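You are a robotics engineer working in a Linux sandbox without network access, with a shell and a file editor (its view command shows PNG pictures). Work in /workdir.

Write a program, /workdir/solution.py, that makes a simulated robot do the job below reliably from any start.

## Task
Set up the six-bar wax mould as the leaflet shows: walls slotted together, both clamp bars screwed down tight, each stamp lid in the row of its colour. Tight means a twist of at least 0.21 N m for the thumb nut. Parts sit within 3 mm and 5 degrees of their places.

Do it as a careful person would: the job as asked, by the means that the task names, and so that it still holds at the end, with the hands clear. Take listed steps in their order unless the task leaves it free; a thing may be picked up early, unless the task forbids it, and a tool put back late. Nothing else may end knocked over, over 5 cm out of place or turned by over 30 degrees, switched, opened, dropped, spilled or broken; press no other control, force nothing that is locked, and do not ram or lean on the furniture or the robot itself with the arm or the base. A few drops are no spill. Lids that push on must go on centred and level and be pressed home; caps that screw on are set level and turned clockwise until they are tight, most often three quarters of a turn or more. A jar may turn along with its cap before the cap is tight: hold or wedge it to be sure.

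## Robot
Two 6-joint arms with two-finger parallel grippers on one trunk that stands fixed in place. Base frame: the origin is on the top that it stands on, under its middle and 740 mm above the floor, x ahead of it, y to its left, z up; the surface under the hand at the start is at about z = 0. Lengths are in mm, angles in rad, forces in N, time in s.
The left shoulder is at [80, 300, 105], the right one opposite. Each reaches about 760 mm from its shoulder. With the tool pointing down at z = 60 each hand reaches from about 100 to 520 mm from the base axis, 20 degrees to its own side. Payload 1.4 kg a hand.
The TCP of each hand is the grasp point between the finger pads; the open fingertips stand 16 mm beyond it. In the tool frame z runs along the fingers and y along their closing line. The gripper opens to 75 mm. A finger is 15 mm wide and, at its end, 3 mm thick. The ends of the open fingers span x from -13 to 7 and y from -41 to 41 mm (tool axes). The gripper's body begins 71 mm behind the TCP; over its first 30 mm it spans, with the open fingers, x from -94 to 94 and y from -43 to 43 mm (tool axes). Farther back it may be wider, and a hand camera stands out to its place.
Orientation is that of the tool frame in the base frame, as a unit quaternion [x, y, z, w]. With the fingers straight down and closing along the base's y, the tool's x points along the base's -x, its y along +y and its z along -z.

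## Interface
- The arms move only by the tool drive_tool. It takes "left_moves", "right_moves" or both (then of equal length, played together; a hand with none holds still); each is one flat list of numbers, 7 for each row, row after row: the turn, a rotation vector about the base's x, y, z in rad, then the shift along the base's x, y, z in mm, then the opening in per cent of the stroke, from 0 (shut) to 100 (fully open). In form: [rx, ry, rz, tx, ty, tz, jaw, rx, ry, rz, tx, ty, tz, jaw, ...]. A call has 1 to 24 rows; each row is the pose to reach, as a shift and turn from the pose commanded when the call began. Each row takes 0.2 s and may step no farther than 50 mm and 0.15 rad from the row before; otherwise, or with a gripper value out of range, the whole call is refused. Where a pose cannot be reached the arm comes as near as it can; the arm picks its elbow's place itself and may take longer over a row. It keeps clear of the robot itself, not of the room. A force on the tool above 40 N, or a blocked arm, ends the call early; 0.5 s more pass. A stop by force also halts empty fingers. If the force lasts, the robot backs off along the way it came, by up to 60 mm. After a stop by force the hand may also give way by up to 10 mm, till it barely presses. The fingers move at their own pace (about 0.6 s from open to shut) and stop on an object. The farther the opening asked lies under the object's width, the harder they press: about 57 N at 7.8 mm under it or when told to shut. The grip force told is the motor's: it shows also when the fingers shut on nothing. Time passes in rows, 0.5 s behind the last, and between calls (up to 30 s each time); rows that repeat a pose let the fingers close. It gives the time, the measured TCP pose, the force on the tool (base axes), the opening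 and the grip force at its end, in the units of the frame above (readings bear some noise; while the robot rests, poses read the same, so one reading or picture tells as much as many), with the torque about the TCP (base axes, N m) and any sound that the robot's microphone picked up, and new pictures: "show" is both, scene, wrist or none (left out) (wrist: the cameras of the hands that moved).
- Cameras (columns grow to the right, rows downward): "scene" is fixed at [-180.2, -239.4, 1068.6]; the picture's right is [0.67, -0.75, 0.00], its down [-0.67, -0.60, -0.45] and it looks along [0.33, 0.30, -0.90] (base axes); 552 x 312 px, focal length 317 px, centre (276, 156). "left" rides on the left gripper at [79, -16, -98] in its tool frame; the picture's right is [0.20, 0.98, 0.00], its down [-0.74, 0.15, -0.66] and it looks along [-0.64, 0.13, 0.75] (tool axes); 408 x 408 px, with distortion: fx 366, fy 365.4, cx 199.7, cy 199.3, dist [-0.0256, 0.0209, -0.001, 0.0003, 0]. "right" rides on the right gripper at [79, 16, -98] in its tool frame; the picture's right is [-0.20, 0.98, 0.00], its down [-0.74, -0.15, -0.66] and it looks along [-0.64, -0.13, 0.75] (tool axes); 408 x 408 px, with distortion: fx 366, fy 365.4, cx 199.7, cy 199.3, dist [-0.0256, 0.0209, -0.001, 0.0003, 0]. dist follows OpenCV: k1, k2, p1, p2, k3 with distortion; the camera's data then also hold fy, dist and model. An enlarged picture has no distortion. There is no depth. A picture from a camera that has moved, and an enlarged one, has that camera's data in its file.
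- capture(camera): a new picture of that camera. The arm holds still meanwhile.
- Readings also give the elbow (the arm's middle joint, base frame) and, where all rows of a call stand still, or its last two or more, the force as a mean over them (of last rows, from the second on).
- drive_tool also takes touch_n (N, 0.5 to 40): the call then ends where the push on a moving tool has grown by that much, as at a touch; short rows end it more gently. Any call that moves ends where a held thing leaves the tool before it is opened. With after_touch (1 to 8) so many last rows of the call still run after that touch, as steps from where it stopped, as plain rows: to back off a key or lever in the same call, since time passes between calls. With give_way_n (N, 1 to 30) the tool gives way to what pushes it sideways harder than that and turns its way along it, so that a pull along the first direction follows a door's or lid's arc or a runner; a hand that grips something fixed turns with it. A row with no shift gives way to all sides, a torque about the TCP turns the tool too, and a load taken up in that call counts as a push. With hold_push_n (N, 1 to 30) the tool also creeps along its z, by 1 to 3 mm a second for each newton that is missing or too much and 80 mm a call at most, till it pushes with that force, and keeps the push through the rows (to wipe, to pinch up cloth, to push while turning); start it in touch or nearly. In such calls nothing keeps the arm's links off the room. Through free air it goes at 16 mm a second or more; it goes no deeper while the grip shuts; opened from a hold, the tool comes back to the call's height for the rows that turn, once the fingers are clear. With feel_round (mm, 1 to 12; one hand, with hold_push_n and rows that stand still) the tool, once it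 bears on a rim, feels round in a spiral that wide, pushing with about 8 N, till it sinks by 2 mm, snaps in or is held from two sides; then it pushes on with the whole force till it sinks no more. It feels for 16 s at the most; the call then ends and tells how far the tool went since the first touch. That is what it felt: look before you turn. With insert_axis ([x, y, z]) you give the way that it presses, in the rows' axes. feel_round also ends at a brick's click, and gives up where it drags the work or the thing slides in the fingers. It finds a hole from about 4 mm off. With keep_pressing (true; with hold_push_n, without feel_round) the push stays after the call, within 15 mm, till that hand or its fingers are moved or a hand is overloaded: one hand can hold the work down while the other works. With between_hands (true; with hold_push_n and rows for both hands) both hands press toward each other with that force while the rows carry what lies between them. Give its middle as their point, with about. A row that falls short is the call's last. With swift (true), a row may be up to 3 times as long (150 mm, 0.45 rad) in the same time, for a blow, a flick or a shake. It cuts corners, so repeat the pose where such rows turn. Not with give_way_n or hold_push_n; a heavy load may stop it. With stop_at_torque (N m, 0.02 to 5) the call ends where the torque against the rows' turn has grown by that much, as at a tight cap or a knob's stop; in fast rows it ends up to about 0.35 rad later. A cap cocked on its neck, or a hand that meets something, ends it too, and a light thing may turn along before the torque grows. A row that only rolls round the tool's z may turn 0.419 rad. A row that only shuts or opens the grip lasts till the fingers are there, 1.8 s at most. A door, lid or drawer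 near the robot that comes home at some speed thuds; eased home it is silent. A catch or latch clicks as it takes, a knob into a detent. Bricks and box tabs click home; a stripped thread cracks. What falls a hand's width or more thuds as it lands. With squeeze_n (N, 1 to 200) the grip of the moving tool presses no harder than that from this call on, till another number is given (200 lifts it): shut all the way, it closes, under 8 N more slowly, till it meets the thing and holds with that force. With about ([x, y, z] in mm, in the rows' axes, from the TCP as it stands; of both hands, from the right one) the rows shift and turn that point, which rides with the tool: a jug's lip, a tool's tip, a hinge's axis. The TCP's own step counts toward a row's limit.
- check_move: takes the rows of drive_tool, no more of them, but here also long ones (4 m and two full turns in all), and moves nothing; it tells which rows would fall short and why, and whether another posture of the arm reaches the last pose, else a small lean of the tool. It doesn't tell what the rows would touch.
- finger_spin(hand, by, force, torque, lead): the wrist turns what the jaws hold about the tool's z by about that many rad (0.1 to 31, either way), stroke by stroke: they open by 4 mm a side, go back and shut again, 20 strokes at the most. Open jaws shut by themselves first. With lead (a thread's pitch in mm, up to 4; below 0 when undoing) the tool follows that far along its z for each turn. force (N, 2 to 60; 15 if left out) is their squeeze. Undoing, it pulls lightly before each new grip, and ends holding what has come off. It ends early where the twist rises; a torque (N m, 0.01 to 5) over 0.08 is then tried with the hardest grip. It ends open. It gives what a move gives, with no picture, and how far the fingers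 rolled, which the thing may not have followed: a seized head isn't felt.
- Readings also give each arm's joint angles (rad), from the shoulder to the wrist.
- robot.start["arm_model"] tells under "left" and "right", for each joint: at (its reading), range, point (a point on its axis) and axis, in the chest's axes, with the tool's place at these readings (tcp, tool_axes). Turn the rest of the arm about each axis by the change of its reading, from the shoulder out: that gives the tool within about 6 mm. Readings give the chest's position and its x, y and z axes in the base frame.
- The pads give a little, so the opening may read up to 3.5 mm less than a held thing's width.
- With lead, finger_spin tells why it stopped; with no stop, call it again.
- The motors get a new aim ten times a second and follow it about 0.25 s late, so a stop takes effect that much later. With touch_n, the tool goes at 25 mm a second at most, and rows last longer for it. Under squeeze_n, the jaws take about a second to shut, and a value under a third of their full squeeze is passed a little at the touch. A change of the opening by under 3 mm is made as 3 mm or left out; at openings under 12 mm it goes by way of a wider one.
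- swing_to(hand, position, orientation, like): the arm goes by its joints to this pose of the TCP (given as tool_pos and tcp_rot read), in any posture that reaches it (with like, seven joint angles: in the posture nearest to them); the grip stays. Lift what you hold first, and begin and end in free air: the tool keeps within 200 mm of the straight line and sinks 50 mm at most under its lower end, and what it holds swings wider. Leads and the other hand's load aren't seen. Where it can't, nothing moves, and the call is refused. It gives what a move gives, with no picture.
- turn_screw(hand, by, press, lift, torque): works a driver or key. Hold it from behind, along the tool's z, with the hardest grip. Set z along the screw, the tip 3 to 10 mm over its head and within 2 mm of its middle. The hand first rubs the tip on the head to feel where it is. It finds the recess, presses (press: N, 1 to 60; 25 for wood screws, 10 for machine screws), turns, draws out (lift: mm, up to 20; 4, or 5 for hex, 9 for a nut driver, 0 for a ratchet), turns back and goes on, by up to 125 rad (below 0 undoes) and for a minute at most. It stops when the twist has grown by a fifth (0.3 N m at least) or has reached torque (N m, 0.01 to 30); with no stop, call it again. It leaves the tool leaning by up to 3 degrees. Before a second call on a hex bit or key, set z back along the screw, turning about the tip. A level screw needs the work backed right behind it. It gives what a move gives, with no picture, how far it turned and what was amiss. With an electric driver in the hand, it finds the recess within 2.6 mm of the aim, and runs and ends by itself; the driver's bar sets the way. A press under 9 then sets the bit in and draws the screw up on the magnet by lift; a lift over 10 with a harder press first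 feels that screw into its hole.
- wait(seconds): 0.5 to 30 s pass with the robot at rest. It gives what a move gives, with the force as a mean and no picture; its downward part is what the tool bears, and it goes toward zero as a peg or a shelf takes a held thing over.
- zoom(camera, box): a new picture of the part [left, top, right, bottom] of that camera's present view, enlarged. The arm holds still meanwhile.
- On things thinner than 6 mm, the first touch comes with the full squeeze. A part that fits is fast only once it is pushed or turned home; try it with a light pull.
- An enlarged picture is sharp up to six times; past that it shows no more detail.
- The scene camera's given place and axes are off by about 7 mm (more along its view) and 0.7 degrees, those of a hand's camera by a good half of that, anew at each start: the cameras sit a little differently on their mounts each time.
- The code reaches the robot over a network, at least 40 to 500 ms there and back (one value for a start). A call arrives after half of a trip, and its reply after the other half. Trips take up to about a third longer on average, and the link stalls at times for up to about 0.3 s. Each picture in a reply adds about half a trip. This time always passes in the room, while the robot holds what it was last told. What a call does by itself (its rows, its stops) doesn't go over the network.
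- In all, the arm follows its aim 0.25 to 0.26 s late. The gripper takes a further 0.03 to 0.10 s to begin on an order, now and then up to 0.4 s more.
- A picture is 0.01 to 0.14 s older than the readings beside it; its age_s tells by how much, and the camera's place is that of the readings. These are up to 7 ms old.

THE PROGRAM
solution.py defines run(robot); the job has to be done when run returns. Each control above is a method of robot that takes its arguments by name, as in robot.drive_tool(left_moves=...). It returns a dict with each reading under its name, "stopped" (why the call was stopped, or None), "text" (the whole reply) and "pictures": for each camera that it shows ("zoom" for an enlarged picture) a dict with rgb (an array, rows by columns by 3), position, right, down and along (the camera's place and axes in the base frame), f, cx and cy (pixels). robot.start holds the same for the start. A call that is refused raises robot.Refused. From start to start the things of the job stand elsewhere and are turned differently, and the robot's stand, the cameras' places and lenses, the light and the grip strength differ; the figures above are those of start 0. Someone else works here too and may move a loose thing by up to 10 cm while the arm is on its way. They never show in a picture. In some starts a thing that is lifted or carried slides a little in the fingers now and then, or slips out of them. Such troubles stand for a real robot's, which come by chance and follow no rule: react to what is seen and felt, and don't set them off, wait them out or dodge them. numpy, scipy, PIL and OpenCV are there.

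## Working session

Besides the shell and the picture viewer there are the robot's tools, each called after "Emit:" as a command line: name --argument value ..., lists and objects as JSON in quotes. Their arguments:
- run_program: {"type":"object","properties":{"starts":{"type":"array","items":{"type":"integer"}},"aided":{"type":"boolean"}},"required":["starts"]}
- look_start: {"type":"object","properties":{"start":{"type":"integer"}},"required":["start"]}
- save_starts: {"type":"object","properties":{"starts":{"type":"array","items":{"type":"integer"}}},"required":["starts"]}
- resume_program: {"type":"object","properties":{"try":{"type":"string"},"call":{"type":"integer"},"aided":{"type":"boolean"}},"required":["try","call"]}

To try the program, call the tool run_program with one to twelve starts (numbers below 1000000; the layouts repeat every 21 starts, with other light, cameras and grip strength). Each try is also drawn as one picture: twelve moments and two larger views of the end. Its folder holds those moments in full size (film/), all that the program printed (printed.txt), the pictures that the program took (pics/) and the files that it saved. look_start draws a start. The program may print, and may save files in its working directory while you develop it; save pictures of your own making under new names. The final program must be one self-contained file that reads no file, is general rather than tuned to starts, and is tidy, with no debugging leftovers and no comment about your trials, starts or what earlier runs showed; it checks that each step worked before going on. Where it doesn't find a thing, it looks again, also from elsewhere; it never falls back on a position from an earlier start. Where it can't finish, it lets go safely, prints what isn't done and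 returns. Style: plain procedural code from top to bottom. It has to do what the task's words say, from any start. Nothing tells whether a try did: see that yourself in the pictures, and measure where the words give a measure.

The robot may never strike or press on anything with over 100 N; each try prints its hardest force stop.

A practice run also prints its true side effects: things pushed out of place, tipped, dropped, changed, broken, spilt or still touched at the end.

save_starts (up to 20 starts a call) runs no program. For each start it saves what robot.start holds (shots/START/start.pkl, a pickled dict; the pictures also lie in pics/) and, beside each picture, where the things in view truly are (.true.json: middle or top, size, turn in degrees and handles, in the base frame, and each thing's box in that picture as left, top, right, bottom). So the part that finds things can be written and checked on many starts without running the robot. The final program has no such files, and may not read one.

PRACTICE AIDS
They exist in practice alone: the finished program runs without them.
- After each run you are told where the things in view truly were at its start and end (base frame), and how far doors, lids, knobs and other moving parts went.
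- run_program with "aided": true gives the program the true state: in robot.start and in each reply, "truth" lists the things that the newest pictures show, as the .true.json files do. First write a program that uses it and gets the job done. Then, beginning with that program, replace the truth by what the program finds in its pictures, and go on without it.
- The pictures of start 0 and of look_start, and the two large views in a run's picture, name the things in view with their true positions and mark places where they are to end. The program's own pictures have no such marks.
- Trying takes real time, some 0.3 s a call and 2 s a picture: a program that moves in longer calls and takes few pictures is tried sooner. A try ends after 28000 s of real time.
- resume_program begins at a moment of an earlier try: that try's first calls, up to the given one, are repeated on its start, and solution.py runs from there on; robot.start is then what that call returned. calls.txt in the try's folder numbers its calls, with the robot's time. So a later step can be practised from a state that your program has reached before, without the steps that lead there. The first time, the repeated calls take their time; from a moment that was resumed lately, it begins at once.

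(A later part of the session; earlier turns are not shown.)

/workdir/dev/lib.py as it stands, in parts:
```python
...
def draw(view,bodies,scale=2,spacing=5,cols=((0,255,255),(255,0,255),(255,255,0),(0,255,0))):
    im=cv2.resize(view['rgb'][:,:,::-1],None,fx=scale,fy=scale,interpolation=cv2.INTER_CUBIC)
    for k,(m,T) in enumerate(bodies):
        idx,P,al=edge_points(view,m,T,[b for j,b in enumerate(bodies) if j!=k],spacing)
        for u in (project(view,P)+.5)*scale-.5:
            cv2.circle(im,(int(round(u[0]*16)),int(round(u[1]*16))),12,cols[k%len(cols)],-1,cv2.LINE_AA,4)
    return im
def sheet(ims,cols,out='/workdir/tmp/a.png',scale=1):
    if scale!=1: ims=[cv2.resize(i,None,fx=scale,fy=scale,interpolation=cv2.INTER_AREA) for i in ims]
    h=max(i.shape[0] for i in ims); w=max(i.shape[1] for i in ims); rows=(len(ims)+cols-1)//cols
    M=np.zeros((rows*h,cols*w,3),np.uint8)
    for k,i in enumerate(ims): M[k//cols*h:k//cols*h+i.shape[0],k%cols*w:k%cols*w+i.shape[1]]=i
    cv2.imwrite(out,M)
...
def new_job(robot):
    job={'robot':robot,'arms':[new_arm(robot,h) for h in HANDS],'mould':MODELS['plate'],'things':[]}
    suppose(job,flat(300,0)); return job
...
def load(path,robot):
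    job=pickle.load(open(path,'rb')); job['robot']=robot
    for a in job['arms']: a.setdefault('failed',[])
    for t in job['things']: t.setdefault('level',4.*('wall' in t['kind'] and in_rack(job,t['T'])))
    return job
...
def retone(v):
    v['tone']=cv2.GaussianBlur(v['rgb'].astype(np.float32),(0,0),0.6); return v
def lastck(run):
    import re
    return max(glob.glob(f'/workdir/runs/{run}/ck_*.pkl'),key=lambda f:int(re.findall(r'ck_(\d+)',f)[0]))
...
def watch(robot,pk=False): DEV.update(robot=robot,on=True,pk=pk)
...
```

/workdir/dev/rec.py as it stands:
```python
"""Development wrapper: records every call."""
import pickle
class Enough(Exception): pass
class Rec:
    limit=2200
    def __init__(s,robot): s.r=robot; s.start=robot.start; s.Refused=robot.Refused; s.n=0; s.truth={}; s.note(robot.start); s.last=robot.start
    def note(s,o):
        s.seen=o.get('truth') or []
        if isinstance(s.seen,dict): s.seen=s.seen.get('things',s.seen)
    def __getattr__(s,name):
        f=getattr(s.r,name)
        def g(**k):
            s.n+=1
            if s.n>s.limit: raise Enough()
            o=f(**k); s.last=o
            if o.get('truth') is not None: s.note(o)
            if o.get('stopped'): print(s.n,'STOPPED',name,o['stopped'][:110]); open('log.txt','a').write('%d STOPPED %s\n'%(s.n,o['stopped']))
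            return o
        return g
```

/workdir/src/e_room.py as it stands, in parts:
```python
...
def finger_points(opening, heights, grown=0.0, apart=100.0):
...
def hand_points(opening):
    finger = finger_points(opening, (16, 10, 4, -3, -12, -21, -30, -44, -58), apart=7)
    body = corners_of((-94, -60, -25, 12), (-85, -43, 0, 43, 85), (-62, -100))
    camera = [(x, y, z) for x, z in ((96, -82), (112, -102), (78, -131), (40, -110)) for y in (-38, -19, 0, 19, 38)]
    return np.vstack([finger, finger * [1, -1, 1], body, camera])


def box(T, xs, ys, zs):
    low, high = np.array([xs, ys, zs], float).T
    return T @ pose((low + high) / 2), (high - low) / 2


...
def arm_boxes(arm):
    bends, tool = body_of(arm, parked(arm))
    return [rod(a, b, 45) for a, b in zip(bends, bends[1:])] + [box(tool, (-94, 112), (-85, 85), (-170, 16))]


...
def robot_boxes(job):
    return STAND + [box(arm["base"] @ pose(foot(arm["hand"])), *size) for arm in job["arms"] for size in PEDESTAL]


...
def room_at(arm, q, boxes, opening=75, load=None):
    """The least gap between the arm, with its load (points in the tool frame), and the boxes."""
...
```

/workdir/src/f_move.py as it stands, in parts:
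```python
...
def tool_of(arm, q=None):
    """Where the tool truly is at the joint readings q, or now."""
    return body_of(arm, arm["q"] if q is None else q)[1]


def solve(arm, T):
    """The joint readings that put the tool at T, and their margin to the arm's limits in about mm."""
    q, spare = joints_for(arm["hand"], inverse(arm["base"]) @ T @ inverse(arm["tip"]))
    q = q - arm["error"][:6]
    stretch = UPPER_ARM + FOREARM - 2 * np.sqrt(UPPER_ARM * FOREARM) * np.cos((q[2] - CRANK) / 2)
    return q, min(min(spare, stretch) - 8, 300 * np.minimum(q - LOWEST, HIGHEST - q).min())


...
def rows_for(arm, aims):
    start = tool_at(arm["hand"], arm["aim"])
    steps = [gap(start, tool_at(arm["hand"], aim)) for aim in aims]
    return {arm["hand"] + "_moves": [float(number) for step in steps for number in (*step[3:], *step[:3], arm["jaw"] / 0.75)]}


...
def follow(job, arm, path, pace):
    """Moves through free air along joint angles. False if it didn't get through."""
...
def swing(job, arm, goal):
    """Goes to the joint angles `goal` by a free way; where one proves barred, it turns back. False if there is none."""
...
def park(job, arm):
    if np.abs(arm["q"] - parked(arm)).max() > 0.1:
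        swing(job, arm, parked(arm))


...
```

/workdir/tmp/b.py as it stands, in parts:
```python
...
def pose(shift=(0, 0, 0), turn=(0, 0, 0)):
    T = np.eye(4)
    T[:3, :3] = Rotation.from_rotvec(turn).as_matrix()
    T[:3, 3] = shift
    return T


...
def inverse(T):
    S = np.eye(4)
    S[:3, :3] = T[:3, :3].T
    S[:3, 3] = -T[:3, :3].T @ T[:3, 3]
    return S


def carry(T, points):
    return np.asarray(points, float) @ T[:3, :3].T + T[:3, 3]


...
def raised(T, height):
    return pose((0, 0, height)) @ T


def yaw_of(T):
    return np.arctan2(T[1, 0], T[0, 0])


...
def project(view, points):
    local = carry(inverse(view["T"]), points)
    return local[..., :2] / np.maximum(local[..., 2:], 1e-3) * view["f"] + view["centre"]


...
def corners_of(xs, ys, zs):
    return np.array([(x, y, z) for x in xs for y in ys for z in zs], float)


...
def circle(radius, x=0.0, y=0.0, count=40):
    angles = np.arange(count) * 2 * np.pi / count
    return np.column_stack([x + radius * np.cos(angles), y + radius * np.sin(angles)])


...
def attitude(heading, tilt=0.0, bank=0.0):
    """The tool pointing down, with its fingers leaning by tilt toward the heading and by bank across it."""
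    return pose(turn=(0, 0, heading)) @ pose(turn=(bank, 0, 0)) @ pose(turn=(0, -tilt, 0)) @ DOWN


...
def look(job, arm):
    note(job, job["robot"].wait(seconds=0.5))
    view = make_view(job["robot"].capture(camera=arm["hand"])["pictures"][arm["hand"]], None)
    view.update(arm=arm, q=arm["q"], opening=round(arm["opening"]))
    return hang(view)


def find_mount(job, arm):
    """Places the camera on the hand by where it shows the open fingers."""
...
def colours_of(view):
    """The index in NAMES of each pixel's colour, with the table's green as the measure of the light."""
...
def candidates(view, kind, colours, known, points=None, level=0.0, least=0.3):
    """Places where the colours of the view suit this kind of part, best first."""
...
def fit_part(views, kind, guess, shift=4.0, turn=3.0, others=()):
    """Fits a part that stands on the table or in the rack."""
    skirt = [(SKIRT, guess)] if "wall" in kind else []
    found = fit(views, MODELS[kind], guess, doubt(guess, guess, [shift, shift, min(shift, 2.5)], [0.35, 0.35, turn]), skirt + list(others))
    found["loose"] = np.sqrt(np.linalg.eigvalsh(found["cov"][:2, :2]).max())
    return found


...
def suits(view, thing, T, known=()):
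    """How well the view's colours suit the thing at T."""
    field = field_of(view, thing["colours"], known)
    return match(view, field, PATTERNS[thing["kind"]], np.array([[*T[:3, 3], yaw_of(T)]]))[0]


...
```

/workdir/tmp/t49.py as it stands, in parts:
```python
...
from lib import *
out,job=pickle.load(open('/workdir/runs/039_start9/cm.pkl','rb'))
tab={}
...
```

View /workdir/tmp/a.png

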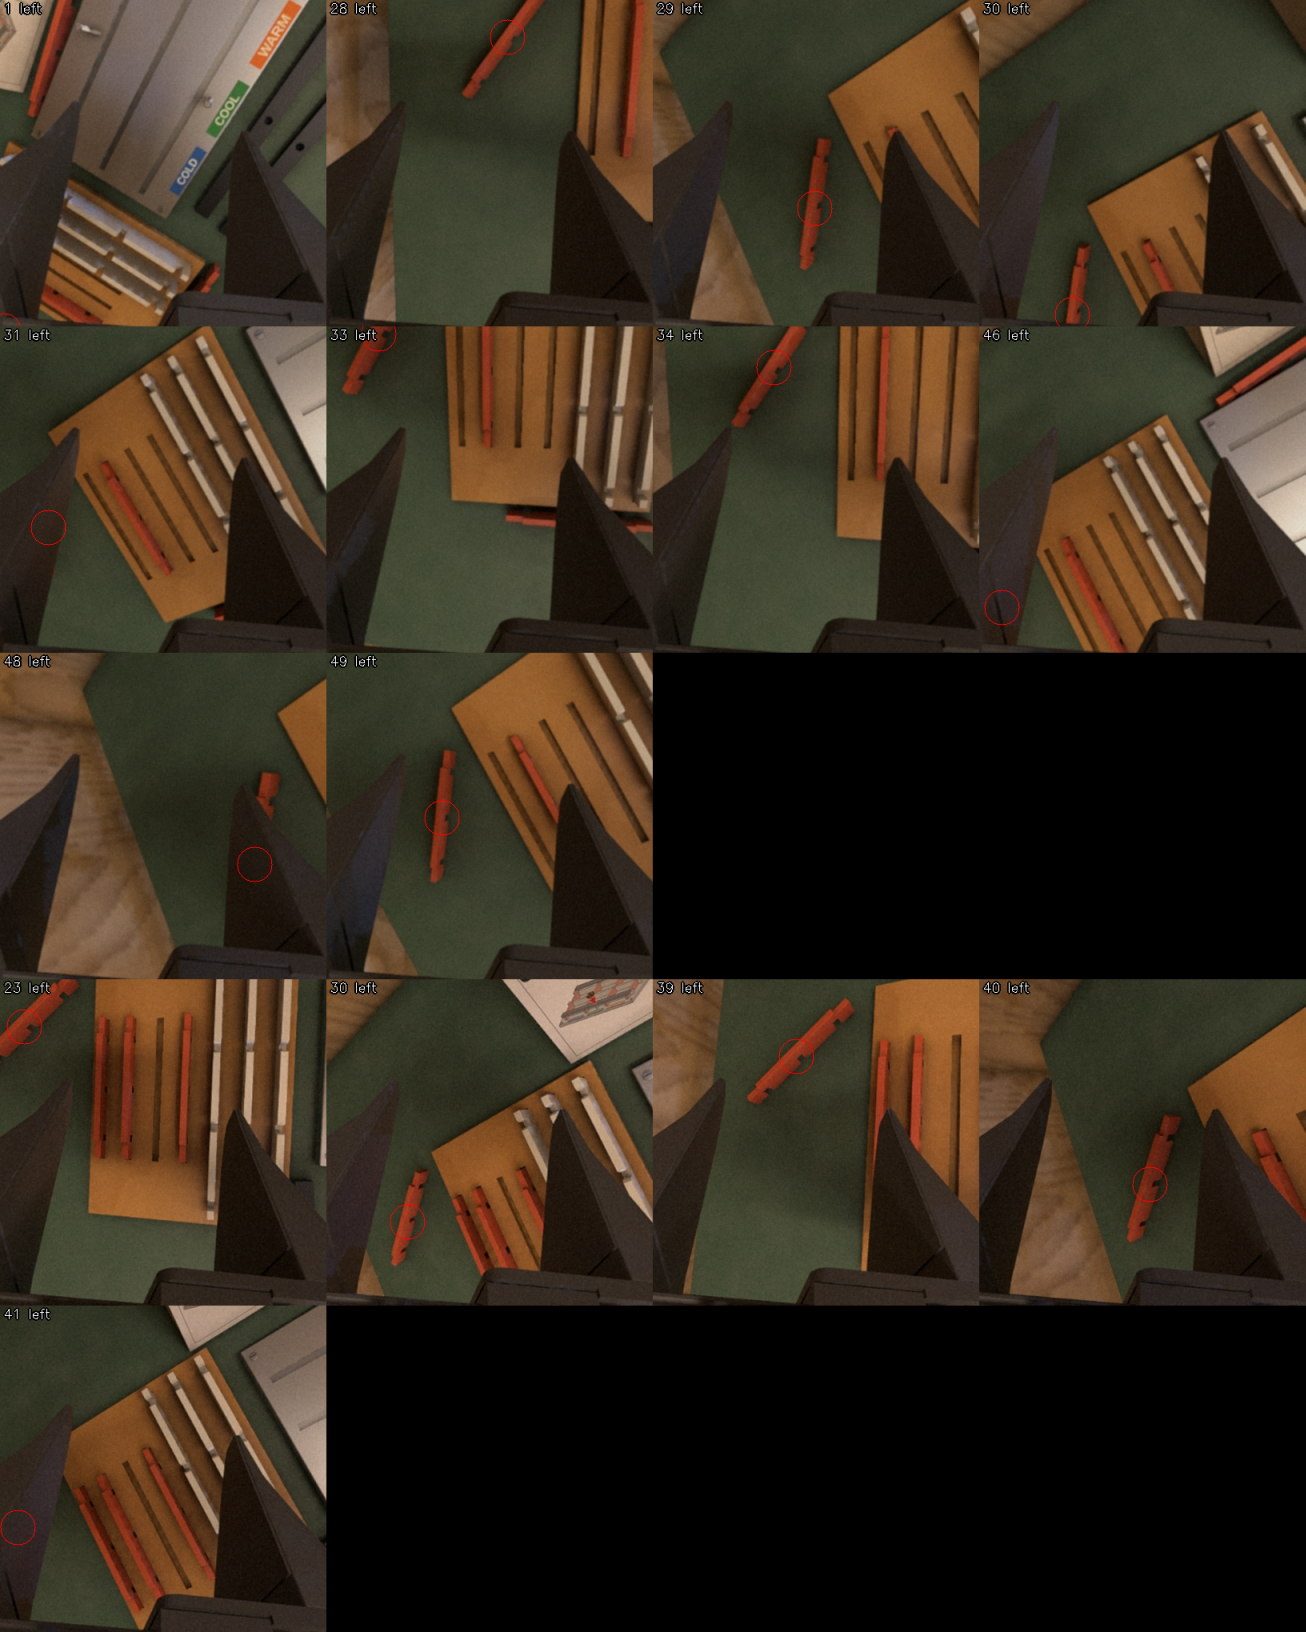

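```bash
cd /workdir; cat > tmp/t54.py <<'E'
import sys; sys.path.insert(0,'/workdir/dev')
from lib import *
ims=[]
for run,idx in (('040_start42',(28,29,49)),('040_start60',(30,39,40))):
    V=pickle.load(open(f'/workdir/runs/{run}/views.pkl','rb')); job=load(lastck(run),None)
    for i in idx:
        v=retone(V[i]); known=[t for t in job['things'] if t['level']!=0]+job['fixtures'][:1]
        for g,sc in candidates(v,'short wall',LOOKS['short wall'][0],known,level=2,least=0.2):
            f=fit_part([v],'short wall',g); th=dict(kind='short wall',colours=LOOKS['short wall'][0])
            print(run,i,g[:2,3],'%.0f score %.2f met %.2f suit %.2f'%(yaw_of(g)/DEG,sc,f['met'],suits(v,th,f['T'],known)),f['T'][:3,3])
            ims.append(draw(v,[(MODELS['short wall'],f['T'])],1)); break
        C=colours_of(v); pal=np.random.default_rng(3).integers(0,255,(20,3)).astype(np.uint8); ims.append(pal[C])
sheet(ims,4)
E
python3 tmp/t54.py
cat > solution.py <<'E'
import sys; sys.path.insert(0,'/workdir/dev')
from lib import *
from rec import Rec
def run(robot):
    robot=Rec(robot); watch(robot); job=new_job(robot); L,R=job['arms']
    for a in (L,R): find_mount(job,a)
    job['fixtures']=[]
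    # right camera looks toward +y at the left hand
    cam=pose((230,-130,290))@attitude(90*DEG,80*DEG)@pose(turn=(0,0,90*DEG))
    best=None
    for ro in range(0,360,15):
        q,sp=solve(R,cam@pose(turn=(0,0,ro*DEG))@inverse(R['mount']))
        if best is None or sp>best[0]: best=sp,q
    print(best); follow(job,R,[best[1]],30); out=[]
    for head,jaw in ((0,75),(-90,75),(-90,20),(-45,20)):
        L['jaw']=jaw; follow(job,L,[solve(L,pose((260,200,150))@attitude(head*DEG))[0]],30)
        v=look(job,R); out.append((v['rgb'],v['T'],v['f'],v['centre'],tool_of(L),L['opening']))
    pickle.dump(out,open('hand.pkl','wb'))
E
```

```text
040_start42 28 [412.78 722.28] -40 score 0.51 met 0.65 suit 0.42 [419.39 723.63   2.89]
040_start42 29 [422.83 725.94] -41 score 0.50 met 0.68 suit 0.45 [420.3  725.9    2.99]
040_start42 49 [414.1  728.42] -37 score 0.74 met 0.69 suit 0.70 [416.78 726.99   3.87]
040_start60 30 [380.49 621.6 ] -7 score 0.37 met 0.65 suit 0.25 [378.84 612.19   0.07]
040_start60 39 [471.06 836.86] -51 score 0.70 met 0.76 suit 0.70 [467.57 838.07   4.17]
040_start60 40 [472.61 836.34] -54 score 0.52 met 0.77 suit 0.46 [467.09 838.13   4.12]
```

View /workdir/tmp/a.png

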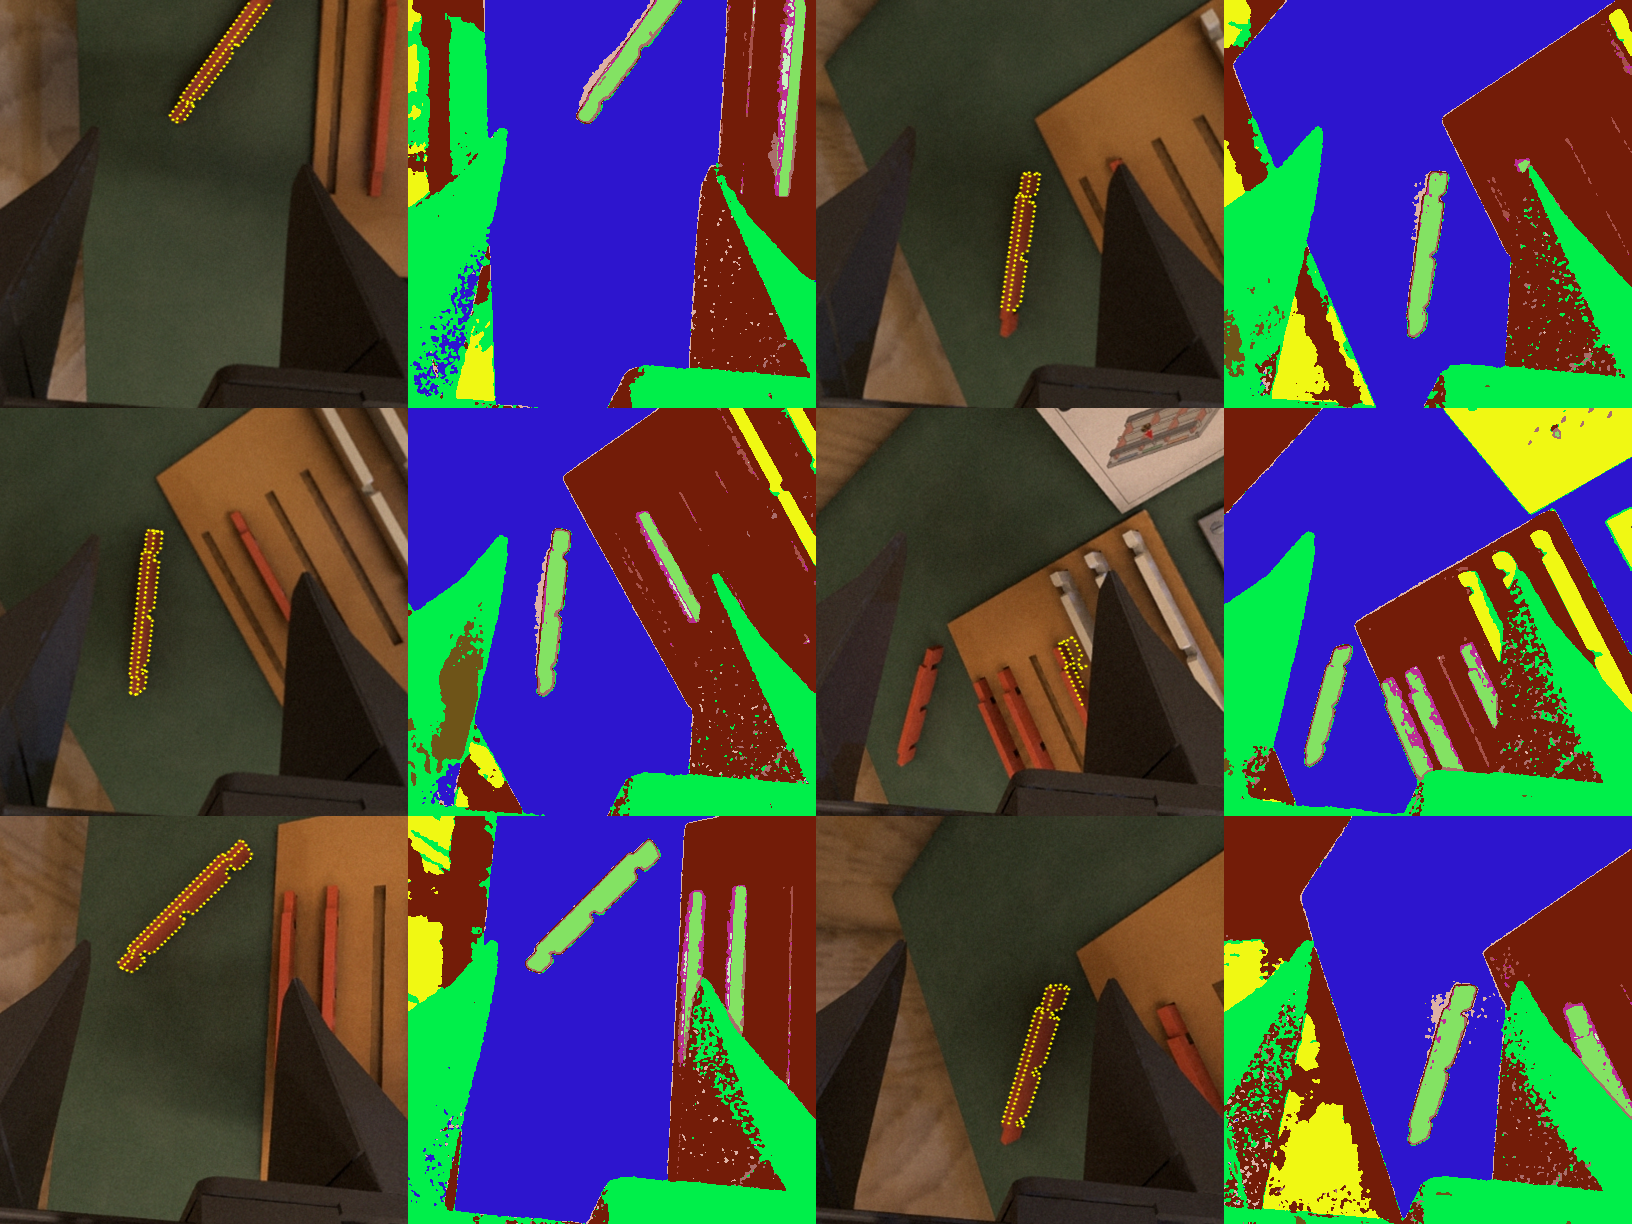

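Emit:
run_program --starts '[11]' --aided true

```text
start 11: the program ran to its end; ended at 27 s after 16 calls; force stops 0; side effects: none; picture: runs/041_start11/film.png
truly, at the start (base frame, mm): long mould wall middle [376.0, 212.0, 21.0], turned 0.0 degrees; long mould wall middle [376.0, 248.0, 21.0], turned 0.0 degrees; long mould wall middle [376.0, 284.0, 21.0], turned 0.0 degrees; short mould wall middle [346.0, 503.0, 14.0], turned -144.0 degrees; short mould wall middle [376.0, 356.0, 18.0], turned 0.0 degrees; short mould wall middle [376.0, 392.0, 18.0], turned 0.0 degrees; short mould wall middle [376.0, 428.0, 18.0], turned 0.0 degrees; clamp bar middle [109.0, 67.0, 6.0], turned -98.0 degrees; clamp bar middle [221.0, -10.0, 6.0], turned -103.0 degrees; stamp lid middle [498.0, -257.0, 16.0], turned -98.0 degrees; stamp lid middle [244.0, -432.0, 16.0], turned 156.0 degrees; stamp lid middle [486.0, -500.0, 16.0], turned -20.0 degrees; stamp lid middle [254.0, -243.0, 16.0], turned 14.0 degrees; stamp lid middle [407.0, -236.0, 16.0], turned -82.0 degrees; stamp lid middle [368.0, -369.0, 16.0], turned -42.0 degrees; thumb nut middle [116.0, -184.0, 9.0], turned 134.0 degrees
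truly, at the end (base frame, mm): long mould wall middle [376.0, 212.0, 21.0], turned 0.0 degrees; long mould wall middle [376.0, 248.0, 21.0], turned 0.0 degrees; long mould wall middle [376.0, 284.0, 21.0], turned 0.0 degrees; short mould wall middle [346.0, 503.0, 14.0], turned -144.0 degrees; short mould wall middle [376.0, 356.0, 18.0], turned 0.0 degrees; short mould wall middle [376.0, 392.0, 18.0], turned 0.0 degrees; short mould wall middle [376.0, 428.0, 18.0], turned 0.0 degrees; clamp bar middle [109.0, 67.0, 6.0], turned -98.0 degrees; clamp bar middle [221.0, -10.0, 6.0], turned -103.0 degrees; stamp lid middle [498.0, -257.0, 16.0], turned -98.0 degrees; stamp lid middle [244.0, -432.0, 16.0], turned 156.0 degrees; stamp lid middle [486.0, -500.0, 16.0], turned -20.0 degrees; stamp lid middle [254.0, -243.0, 16.0], turned 14.0 degrees; stamp lid middle [407.0, -236.0, 16.0], turned -82.0 degrees; stamp lid middle [368.0, -369.0, 16.0], turned -42.0 degrees; thumb nut middle [116.0, -184.0, 9.0], turned 134.0 degrees
(np.float64(204.7458523279446), array([ 1.33, -0.5 ,  2.13,  0.47, -0.4 ,  1.26]))
```

```bash
cd /workdir; cat > tmp/t55.py <<'E'
import sys; sys.path.insert(0,'/workdir/dev')
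from lib import *
ims=[]
for rgb,T,f,c,tool,op in pickle.load(open('/workdir/runs/041_start11/hand.pkl','rb')):
    v=dict(T=T,f=f,centre=c); im=cv2.resize(np.clip(rgb[:,:,::-1]*1.6,0,255).astype(np.uint8),None,fx=2,fy=2,interpolation=cv2.INTER_CUBIC)
    for u in project(v,carry(tool,hand_points(round(op))))*2: cv2.circle(im,(int(u[0]),int(u[1])),2,(0,255,255),-1)
    ims.append(im)
sheet(ims,2,scale=.85)
E
python3 tmp/t55.py
```

```text
(no output)
```

View /workdir/tmp/a.png

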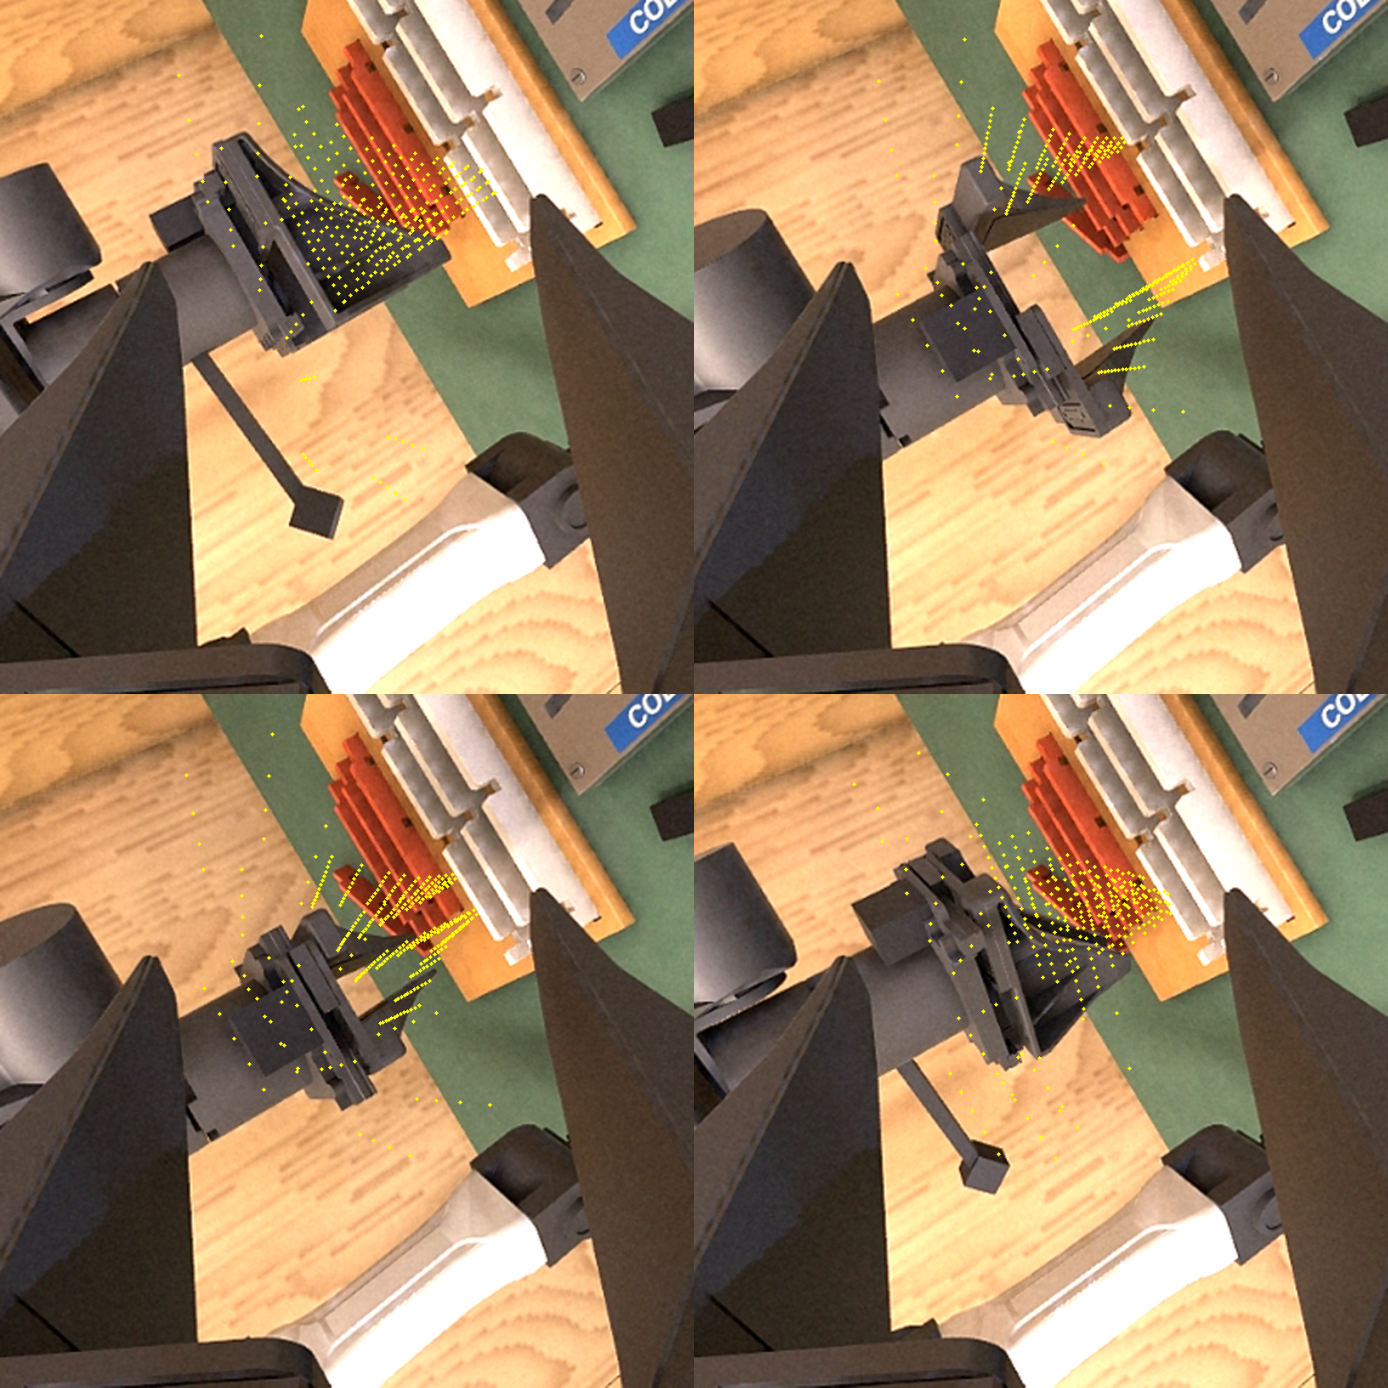

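```bash
cd /workdir; python3 - <<'E'
f='src/e_room.py'; s=open(f).read()
a=s.index('    finger = finger_points(opening, (16, 10'); b=s.index('def box(')
s=s[:a]+'''    finger = finger_points(opening, (16, 10, 4, -3, -12, -21, -30, -44, -58, -76), apart=7)
    body = corners_of((-94, -60, -25, 8), (-46, 0, 46), (-71, -100))
    camera = [(x, y, z) for x, z in ((92, -85), (105, -102), (82, -122), (45, -115)) for y in (-30, 0, 30)]
    return np.vstack([finger, finger * [1, -1, 1], body, camera])


'''+s[b:]
s=s.replace('box(tool, (-94, 112), (-85, 85), (-170, 16))','box(tool, (-94, 105), (-70, 70), (-170, 16))')
open(f,'w').write(s)
E
cat > tmp/t55.py <<'E'
import sys; sys.path.insert(0,'/workdir/dev')
from lib import *
ims=[]
for rgb,T,f,c,tool,op in pickle.load(open('/workdir/runs/041_start11/hand.pkl','rb')):
    v=dict(T=T,f=f,centre=c+np.array([-39,56])/1.7); im=cv2.resize(np.clip(rgb[:,:,::-1]*1.9,0,255).astype(np.uint8),None,fx=3,fy=3,interpolation=cv2.INTER_CUBIC)
    P=hand_points(round(op)); P=P[P[:,2]<-50]
    for p,u in zip(P,project(v,carry(tool,P))*3): cv2.circle(im,(int(u[0]),int(u[1])),3,(0,255,255) if p[0]<20 and abs(p[2]+67)<9.5 and p[2]!=-71 else (0,0,255),-1)
    ims.append(im[180:1000,200:900])
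sheet(ims,2,scale=.8)
E
python3 tmp/t55.py
```

```text
(no output)
```

View /workdir/tmp/a.png

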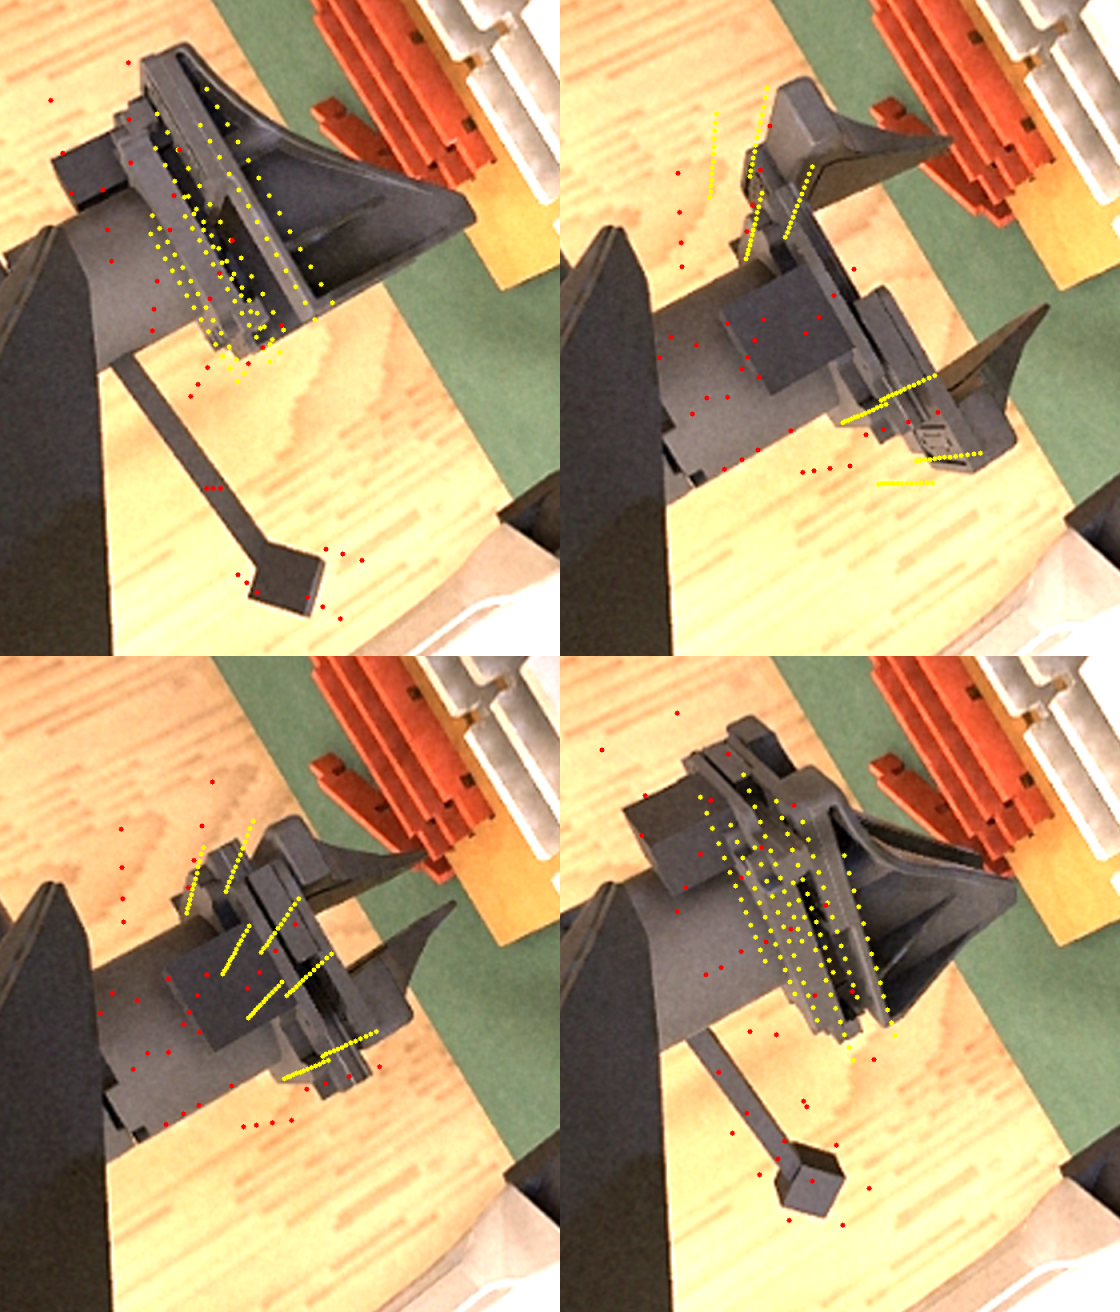

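```bash
cd /workdir; python3 - <<'E'
f='src/e_room.py'; s=open(f).read()
a=s.index('    finger = finger_points(opening, (16, 10'); b=s.index('    body = corners_of((-94')
s=s[:a]+'''    carriage = corners_of((-84, -45, 10), (opening / 2, opening / 2 + 26), (-57, -76))
    finger = np.vstack([finger_points(opening, (16, 10, 4, -3, -12, -21, -30, -44), apart=7), carriage])
'''+s[b:]
open(f,'w').write(s)
import sys,re,collections; sys.path.insert(0,'/workdir/dev')
from lib import *
out,job=pickle.load(open('/workdir/runs/039_start9/cm.pkl','rb'))
C=collections.Counter(re.sub(r'(row [\d, ]+|-?[\d.]+,? ?)+','#',o[-1]) for o in out)
for k,v in C.most_common(): print(v,k)
print([o[-1] for o in out if 'lean' in o[-1]][:2]); print([o[-1] for o in out if 'another' in o[-1] or 'swing' in o[-1]][:2])
E
```

```text
113 every row is in reach
45 left hand would fall short: #(#: the arm would meet the robot's body; short by #mm and #rad; no clear posture reaches the last pose from here; it does with the tool turned by [#] rad about the base axes)
38 right hand would fall short: #(#: the arm would meet the robot's body; short by #mm and #rad; no clear posture reaches the last pose from here; it does with the tool turned by [#] rad about the base axes)
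26 left hand would fall short: #(#: the arm would meet the robot's body; short by #mm and #rad; no clear posture reaches the last pose from here)
14 right hand would fall short: #(#: the arm would meet the robot's body; short by #mm and #rad; no clear posture reaches the last pose from here)
8 right hand would fall short: #(#: the arm would meet the robot's body; short by #mm and #rad; another posture of the arm reaches the last pose)
4 left hand would fall short: #(#: the arm would meet the robot's body; short by #mm and #rad; another posture of the arm reaches the last pose)
1 left hand would fall short: #(#: the arm would meet the other arm; short by #mm and #rad; no clear posture reaches the last pose from here)
1 left hand would fall short: #(#: the arm would meet the other arm; short by #mm and #rad; no clear posture reaches the last pose from here; it does with the tool turned by [#] rad about the base axes)
[]
["left hand would fall short: row 9, 10, 11, 12, 13, 14, 15, 16, 17, 18, 19, 20, 21, 22, 23 (row 9: the arm would meet the robot's body; short by 6.0 mm and 0.052 rad; another posture of the arm reaches the last pose)", "left hand would fall short: row 10, 11, 12, 13, 14, 15, 16, 17, 18, 19, 20, 21, 22, 23 (row 10: the arm would meet the robot's body; short by 16.0 mm and 0.105 rad; another posture of the arm reaches the last pose)"]
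```

```bash
cd /workdir; cat > solution.py <<'E'
import sys; sys.path.insert(0,'/workdir/dev')
from lib import *
from rec import Rec
def run(robot):
    robot=Rec(robot); robot.limit=9999; watch(robot); job=new_job(robot); L,R=job['arms']; job['fixtures']=[]
    for a in (L,R): park(job,a)
    rng=np.random.default_rng(int(robot.start['left_tool_pos'][2]*10)); out=[]
    for a in (L,R):
        s=SIDE[a['hand']]
        swing(job,a,np.array([-0.9*s,0.1,1.35,1.3,0,0])); a['jaw']=40; n=0
        while n<260:
            T=pose((rng.uniform(-60,170),rng.uniform(-250,250),rng.choice([20,20,rng.uniform(20,130)])))@attitude(rng.uniform(0,360)*DEG,rng.uniform(-40,42)*DEG,rng.choice([0,rng.uniform(-25,25)])*DEG)
            q,sp=solve(a,T)
            if sp<4 or abs(q[0])>2.2: continue
            r=room_at(a,q,robot_boxes(job),40)
            if r<-15 or r>70: continue
            hi=solve(a,raised(T,120))[0]
            rows=list(np.linspace(a['aim'],hi,9)[1:])+list(np.linspace(hi,q,13)[1:])
            n+=1; out.append((a['hand'],q,r,np.array(rows),robot.check_move(**rows_for(a,rows))['text']))
        a['jaw']=75; park(job,a)
    pickle.dump(out,open('cm.pkl','wb'))
E
```

```text
(no output)
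```

Emit:
run_program --starts '[11,32,53,74]' --aided true

```text
start 11: the program ran to its end; ended at 99 s after 526 calls; force stops 0; side effects: none; picture: runs/042_start11/film.png
truly, at the start (base frame, mm): long mould wall middle [376.0, 212.0, 21.0], turned 0.0 degrees; long mould wall middle [376.0, 248.0, 21.0], turned 0.0 degrees; long mould wall middle [376.0, 284.0, 21.0], turned 0.0 degrees; short mould wall middle [346.0, 503.0, 14.0], turned -144.0 degrees; short mould wall middle [376.0, 356.0, 18.0], turned 0.0 degrees; short mould wall middle [376.0, 392.0, 18.0], turned 0.0 degrees; short mould wall middle [376.0, 428.0, 18.0], turned 0.0 degrees; clamp bar middle [109.0, 67.0, 6.0], turned -98.0 degrees; clamp bar middle [221.0, -10.0, 6.0], turned -103.0 degrees; stamp lid middle [498.0, -257.0, 16.0], turned -98.0 degrees; stamp lid middle [244.0, -432.0, 16.0], turned 156.0 degrees; stamp lid middle [486.0, -500.0, 16.0], turned -20.0 degrees; stamp lid middle [254.0, -243.0, 16.0], turned 14.0 degrees; stamp lid middle [407.0, -236.0, 16.0], turned -82.0 degrees; stamp lid middle [368.0, -369.0, 16.0], turned -42.0 degrees; thumb nut middle [116.0, -184.0, 9.0], turned 134.0 degrees
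truly, at the end (base frame, mm): long mould wall middle [376.0, 212.0, 21.0], turned 0.0 degrees; long mould wall middle [376.0, 248.0, 21.0], turned 0.0 degrees; long mould wall middle [376.0, 284.0, 21.0], turned 0.0 degrees; short mould wall middle [346.0, 503.0, 14.0], turned -144.0 degrees; short mould wall middle [376.0, 356.0, 18.0], turned 0.0 degrees; short mould wall middle [376.0, 392.0, 18.0], turned 0.0 degrees; short mould wall middle [376.0, 428.0, 18.0], turned 0.0 degrees; clamp bar middle [109.0, 67.0, 6.0], turned -98.0 degrees; clamp bar middle [221.0, -10.0, 6.0], turned -103.0 degrees; stamp lid middle [498.0, -257.0, 16.0], turned -98.0 degrees; stamp lid middle [244.0, -432.0, 16.0], turned 156.0 degrees; stamp lid middle [486.0, -500.0, 16.0], turned -20.0 degrees; stamp lid middle [254.0, -243.0, 16.0], turned 14.0 degrees; stamp lid middle [407.0, -236.0, 16.0], turned -82.0 degrees; stamp lid middle [368.0, -369.0, 16.0], turned -42.0 degrees; thumb nut middle [116.0, -184.0, 9.0], turned 134.0 degrees

start 32: the program ran to its end; ended at 163 s after 526 calls; force stops 0; side effects: none; picture: runs/042_start32/film.png
truly, at the start (base frame, mm): long mould wall middle [376.0, 212.0, 21.0], turned 0.0 degrees; long mould wall middle [376.0, 248.0, 21.0], turned 0.0 degrees; long mould wall middle [376.0, 284.0, 21.0], turned 0.0 degrees; short mould wall middle [346.0, 503.0, 14.0], turned -144.0 degrees; short mould wall middle [376.0, 356.0, 18.0], turned 0.0 degrees; short mould wall middle [376.0, 392.0, 18.0], turned 0.0 degrees; short mould wall middle [376.0, 428.0, 18.0], turned 0.0 degrees; clamp bar middle [109.0, 67.0, 6.0], turned -98.0 degrees; clamp bar middle [221.0, -10.0, 6.0], turned -103.0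 degrees; stamp lid middle [498.0, -257.0, 16.0], turned -98.0 degrees; stamp lid middle [244.0, -432.0, 16.0], turned 156.0 degrees; stamp lid middle [486.0, -500.0, 16.0], turned -20.0 degrees; stamp lid middle [254.0, -243.0, 16.0], turned 14.0 degrees; stamp lid middle [407.0, -236.0, 16.0], turned -82.0 degrees; stamp lid middle [368.0, -369.0, 16.0], turned -42.0 degrees; thumb nut middle [116.0, -184.0, 9.0], turned 134.0 degrees
truly, at the end (base frame, mm): long mould wall middle [376.0, 212.0, 21.0], turned 0.0 degrees; long mould wall middle [376.0, 248.0, 21.0], turned 0.0 degrees; long mould wall middle [376.0, 284.0, 21.0], turned 0.0 degrees; short mould wall middle [346.0, 503.0, 14.0], turned -144.0 degrees; short mould wall middle [376.0, 356.0, 18.0], turned 0.0 degrees; short mould wall middle [376.0, 392.0, 18.0], turned 0.0 degrees; short mould wall middle [376.0, 428.0, 18.0], turned 0.0 degrees; clamp bar middle [109.0, 67.0, 6.0], turned -98.0 degrees; clamp bar middle [221.0, -10.0, 6.0], turned -103.0 degrees; stamp lid middle [498.0, -257.0, 16.0], turned -98.0 degrees; stamp lid middle [244.0, -432.0, 16.0], turned 156.0 degrees; stamp lid middle [254.0, -243.0, 16.0], turned 14.0 degrees; stamp lid middle [368.0, -369.0, 16.0], turned -42.0 degrees; thumb nut middle [116.0, -184.0, 9.0], turned 134.0 degrees; thumb nut middle [235.0, -318.0, 9.0], turned 122.0 degrees

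start 53: the program ran to its end; ended at 59 s after 526 calls; force stops 0; side effects: none; picture: runs/042_start53/film.png
truly, at the start (base frame, mm): long mould wall middle [376.0, 212.0, 21.0], turned 0.0 degrees; long mould wall middle [376.0, 248.0, 21.0], turned 0.0 degrees; long mould wall middle [376.0, 284.0, 21.0], turned 0.0 degrees; short mould wall middle [346.0, 503.0, 14.0], turned -144.0 degrees; short mould wall middle [376.0, 356.0, 18.0], turned 0.0 degrees; short mould wall middle [376.0, 392.0, 18.0], turned 0.0 degrees; short mould wall middle [376.0, 428.0, 18.0], turned 0.0 degrees; clamp bar middle [109.0, 67.0, 6.0], turned -98.0 degrees; clamp bar middle [221.0, -10.0, 6.0], turned -103.0 degrees; stamp lid middle [498.0, -257.0, 16.0], turned -98.0 degrees; stamp lid middle [244.0, -432.0, 16.0], turned 156.0 degrees; stamp lid middle [486.0, -500.0, 16.0], turned -20.0 degrees; stamp lid middle [254.0, -243.0, 16.0], turned 14.0 degrees; stamp lid middle [407.0, -236.0, 16.0], turned -82.0 degrees; stamp lid middle [368.0, -369.0, 16.0], turned -42.0 degrees; thumb nut middle [116.0, -184.0, 9.0], turned 134.0 degrees
truly, at the end (base frame, mm): long mould wall middle [376.0, 212.0, 21.0], turned 0.0 degrees; long mould wall middle [376.0, 248.0, 21.0], turned 0.0 degrees; long mould wall middle [376.0, 284.0, 21.0], turned 0.0 degrees; short mould wall middle [346.0, 503.0, 14.0], turned -144.0 degrees; short mould wall middle [376.0, 356.0, 18.0], turned 0.0 degrees; short mould wall middle [376.0, 392.0, 18.0], turned 0.0 degrees; short mould wall middle [376.0, 428.0, 18.0], turned 0.0 degrees; clamp bar middle [109.0, 67.0, 6.0], turned -98.0 degrees; clamp bar middle [221.0, -10.0, 6.0], turned -103.0 degrees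; stamp lid middle [498.0, -257.0, 16.0], turned -98.0 degrees; stamp lid middle [244.0, -432.0, 16.0], turned 156.0 degrees; stamp lid middle [486.0, -500.0, 16.0], turned -20.0 degrees; stamp lid middle [254.0, -243.0, 16.0], turned 14.0 degrees; stamp lid middle [407.0, -236.0, 16.0], turned -82.0 degrees; stamp lid middle [368.0, -369.0, 16.0], turned -42.0 degrees; thumb nut middle [235.0, -318.0, 9.0], turned 122.0 degrees

start 74: the program ran to its end; ended at 77 s after 526 calls; force stops 0; side effects: none; picture: runs/042_start74/film.png
truly, at the start (base frame, mm): long mould wall middle [376.0, 212.0, 21.0], turned 0.0 degrees; long mould wall middle [376.0, 248.0, 21.0], turned 0.0 degrees; long mould wall middle [376.0, 284.0, 21.0], turned 0.0 degrees; short mould wall middle [346.0, 503.0, 14.0], turned -144.0 degrees; short mould wall middle [376.0, 356.0, 18.0], turned 0.0 degrees; short mould wall middle [376.0, 392.0, 18.0], turned 0.0 degrees; short mould wall middle [376.0, 428.0, 18.0], turned 0.0 degrees; clamp bar middle [109.0, 67.0, 6.0], turned -98.0 degrees; clamp bar middle [221.0, -10.0, 6.0], turned -103.0 degrees; stamp lid middle [498.0, -257.0, 16.0], turned -98.0 degrees; stamp lid middle [244.0, -432.0, 16.0], turned 156.0 degrees; stamp lid middle [486.0, -500.0, 16.0], turned -20.0 degrees; stamp lid middle [254.0, -243.0, 16.0], turned 14.0 degrees; stamp lid middle [407.0, -236.0, 16.0], turned -82.0 degrees; stamp lid middle [368.0, -369.0, 16.0], turned -42.0 degrees; thumb nut middle [116.0, -184.0, 9.0], turned 134.0 degrees
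truly, at the end (base frame, mm): long mould wall middle [376.0, 212.0, 21.0], turned 0.0 degrees; long mould wall middle [376.0, 248.0, 21.0], turned 0.0 degrees; long mould wall middle [376.0, 284.0, 21.0], turned 0.0 degrees; short mould wall middle [346.0, 503.0, 14.0], turned -144.0 degrees; short mould wall middle [376.0, 356.0, 18.0], turned 0.0 degrees; short mould wall middle [376.0, 392.0, 18.0], turned 0.0 degrees; short mould wall middle [376.0, 428.0, 18.0], turned 0.0 degrees; clamp bar middle [109.0, 67.0, 6.0], turned -98.0 degrees; clamp bar middle [221.0, -10.0, 6.0], turned -103.0 degrees; stamp lid middle [244.0, -432.0, 16.0], turned 156.0 degrees; stamp lid middle [486.0, -500.0, 16.0], turned -20.0 degrees; stamp lid middle [254.0, -243.0, 16.0], turned 14.0 degrees; stamp lid middle [407.0, -236.0, 16.0], turned -82.0 degrees; stamp lid middle [368.0, -369.0, 16.0], turned -42.0 degrees; thumb nut middle [235.0, -318.0, 9.0], turned 122.0 degrees
```

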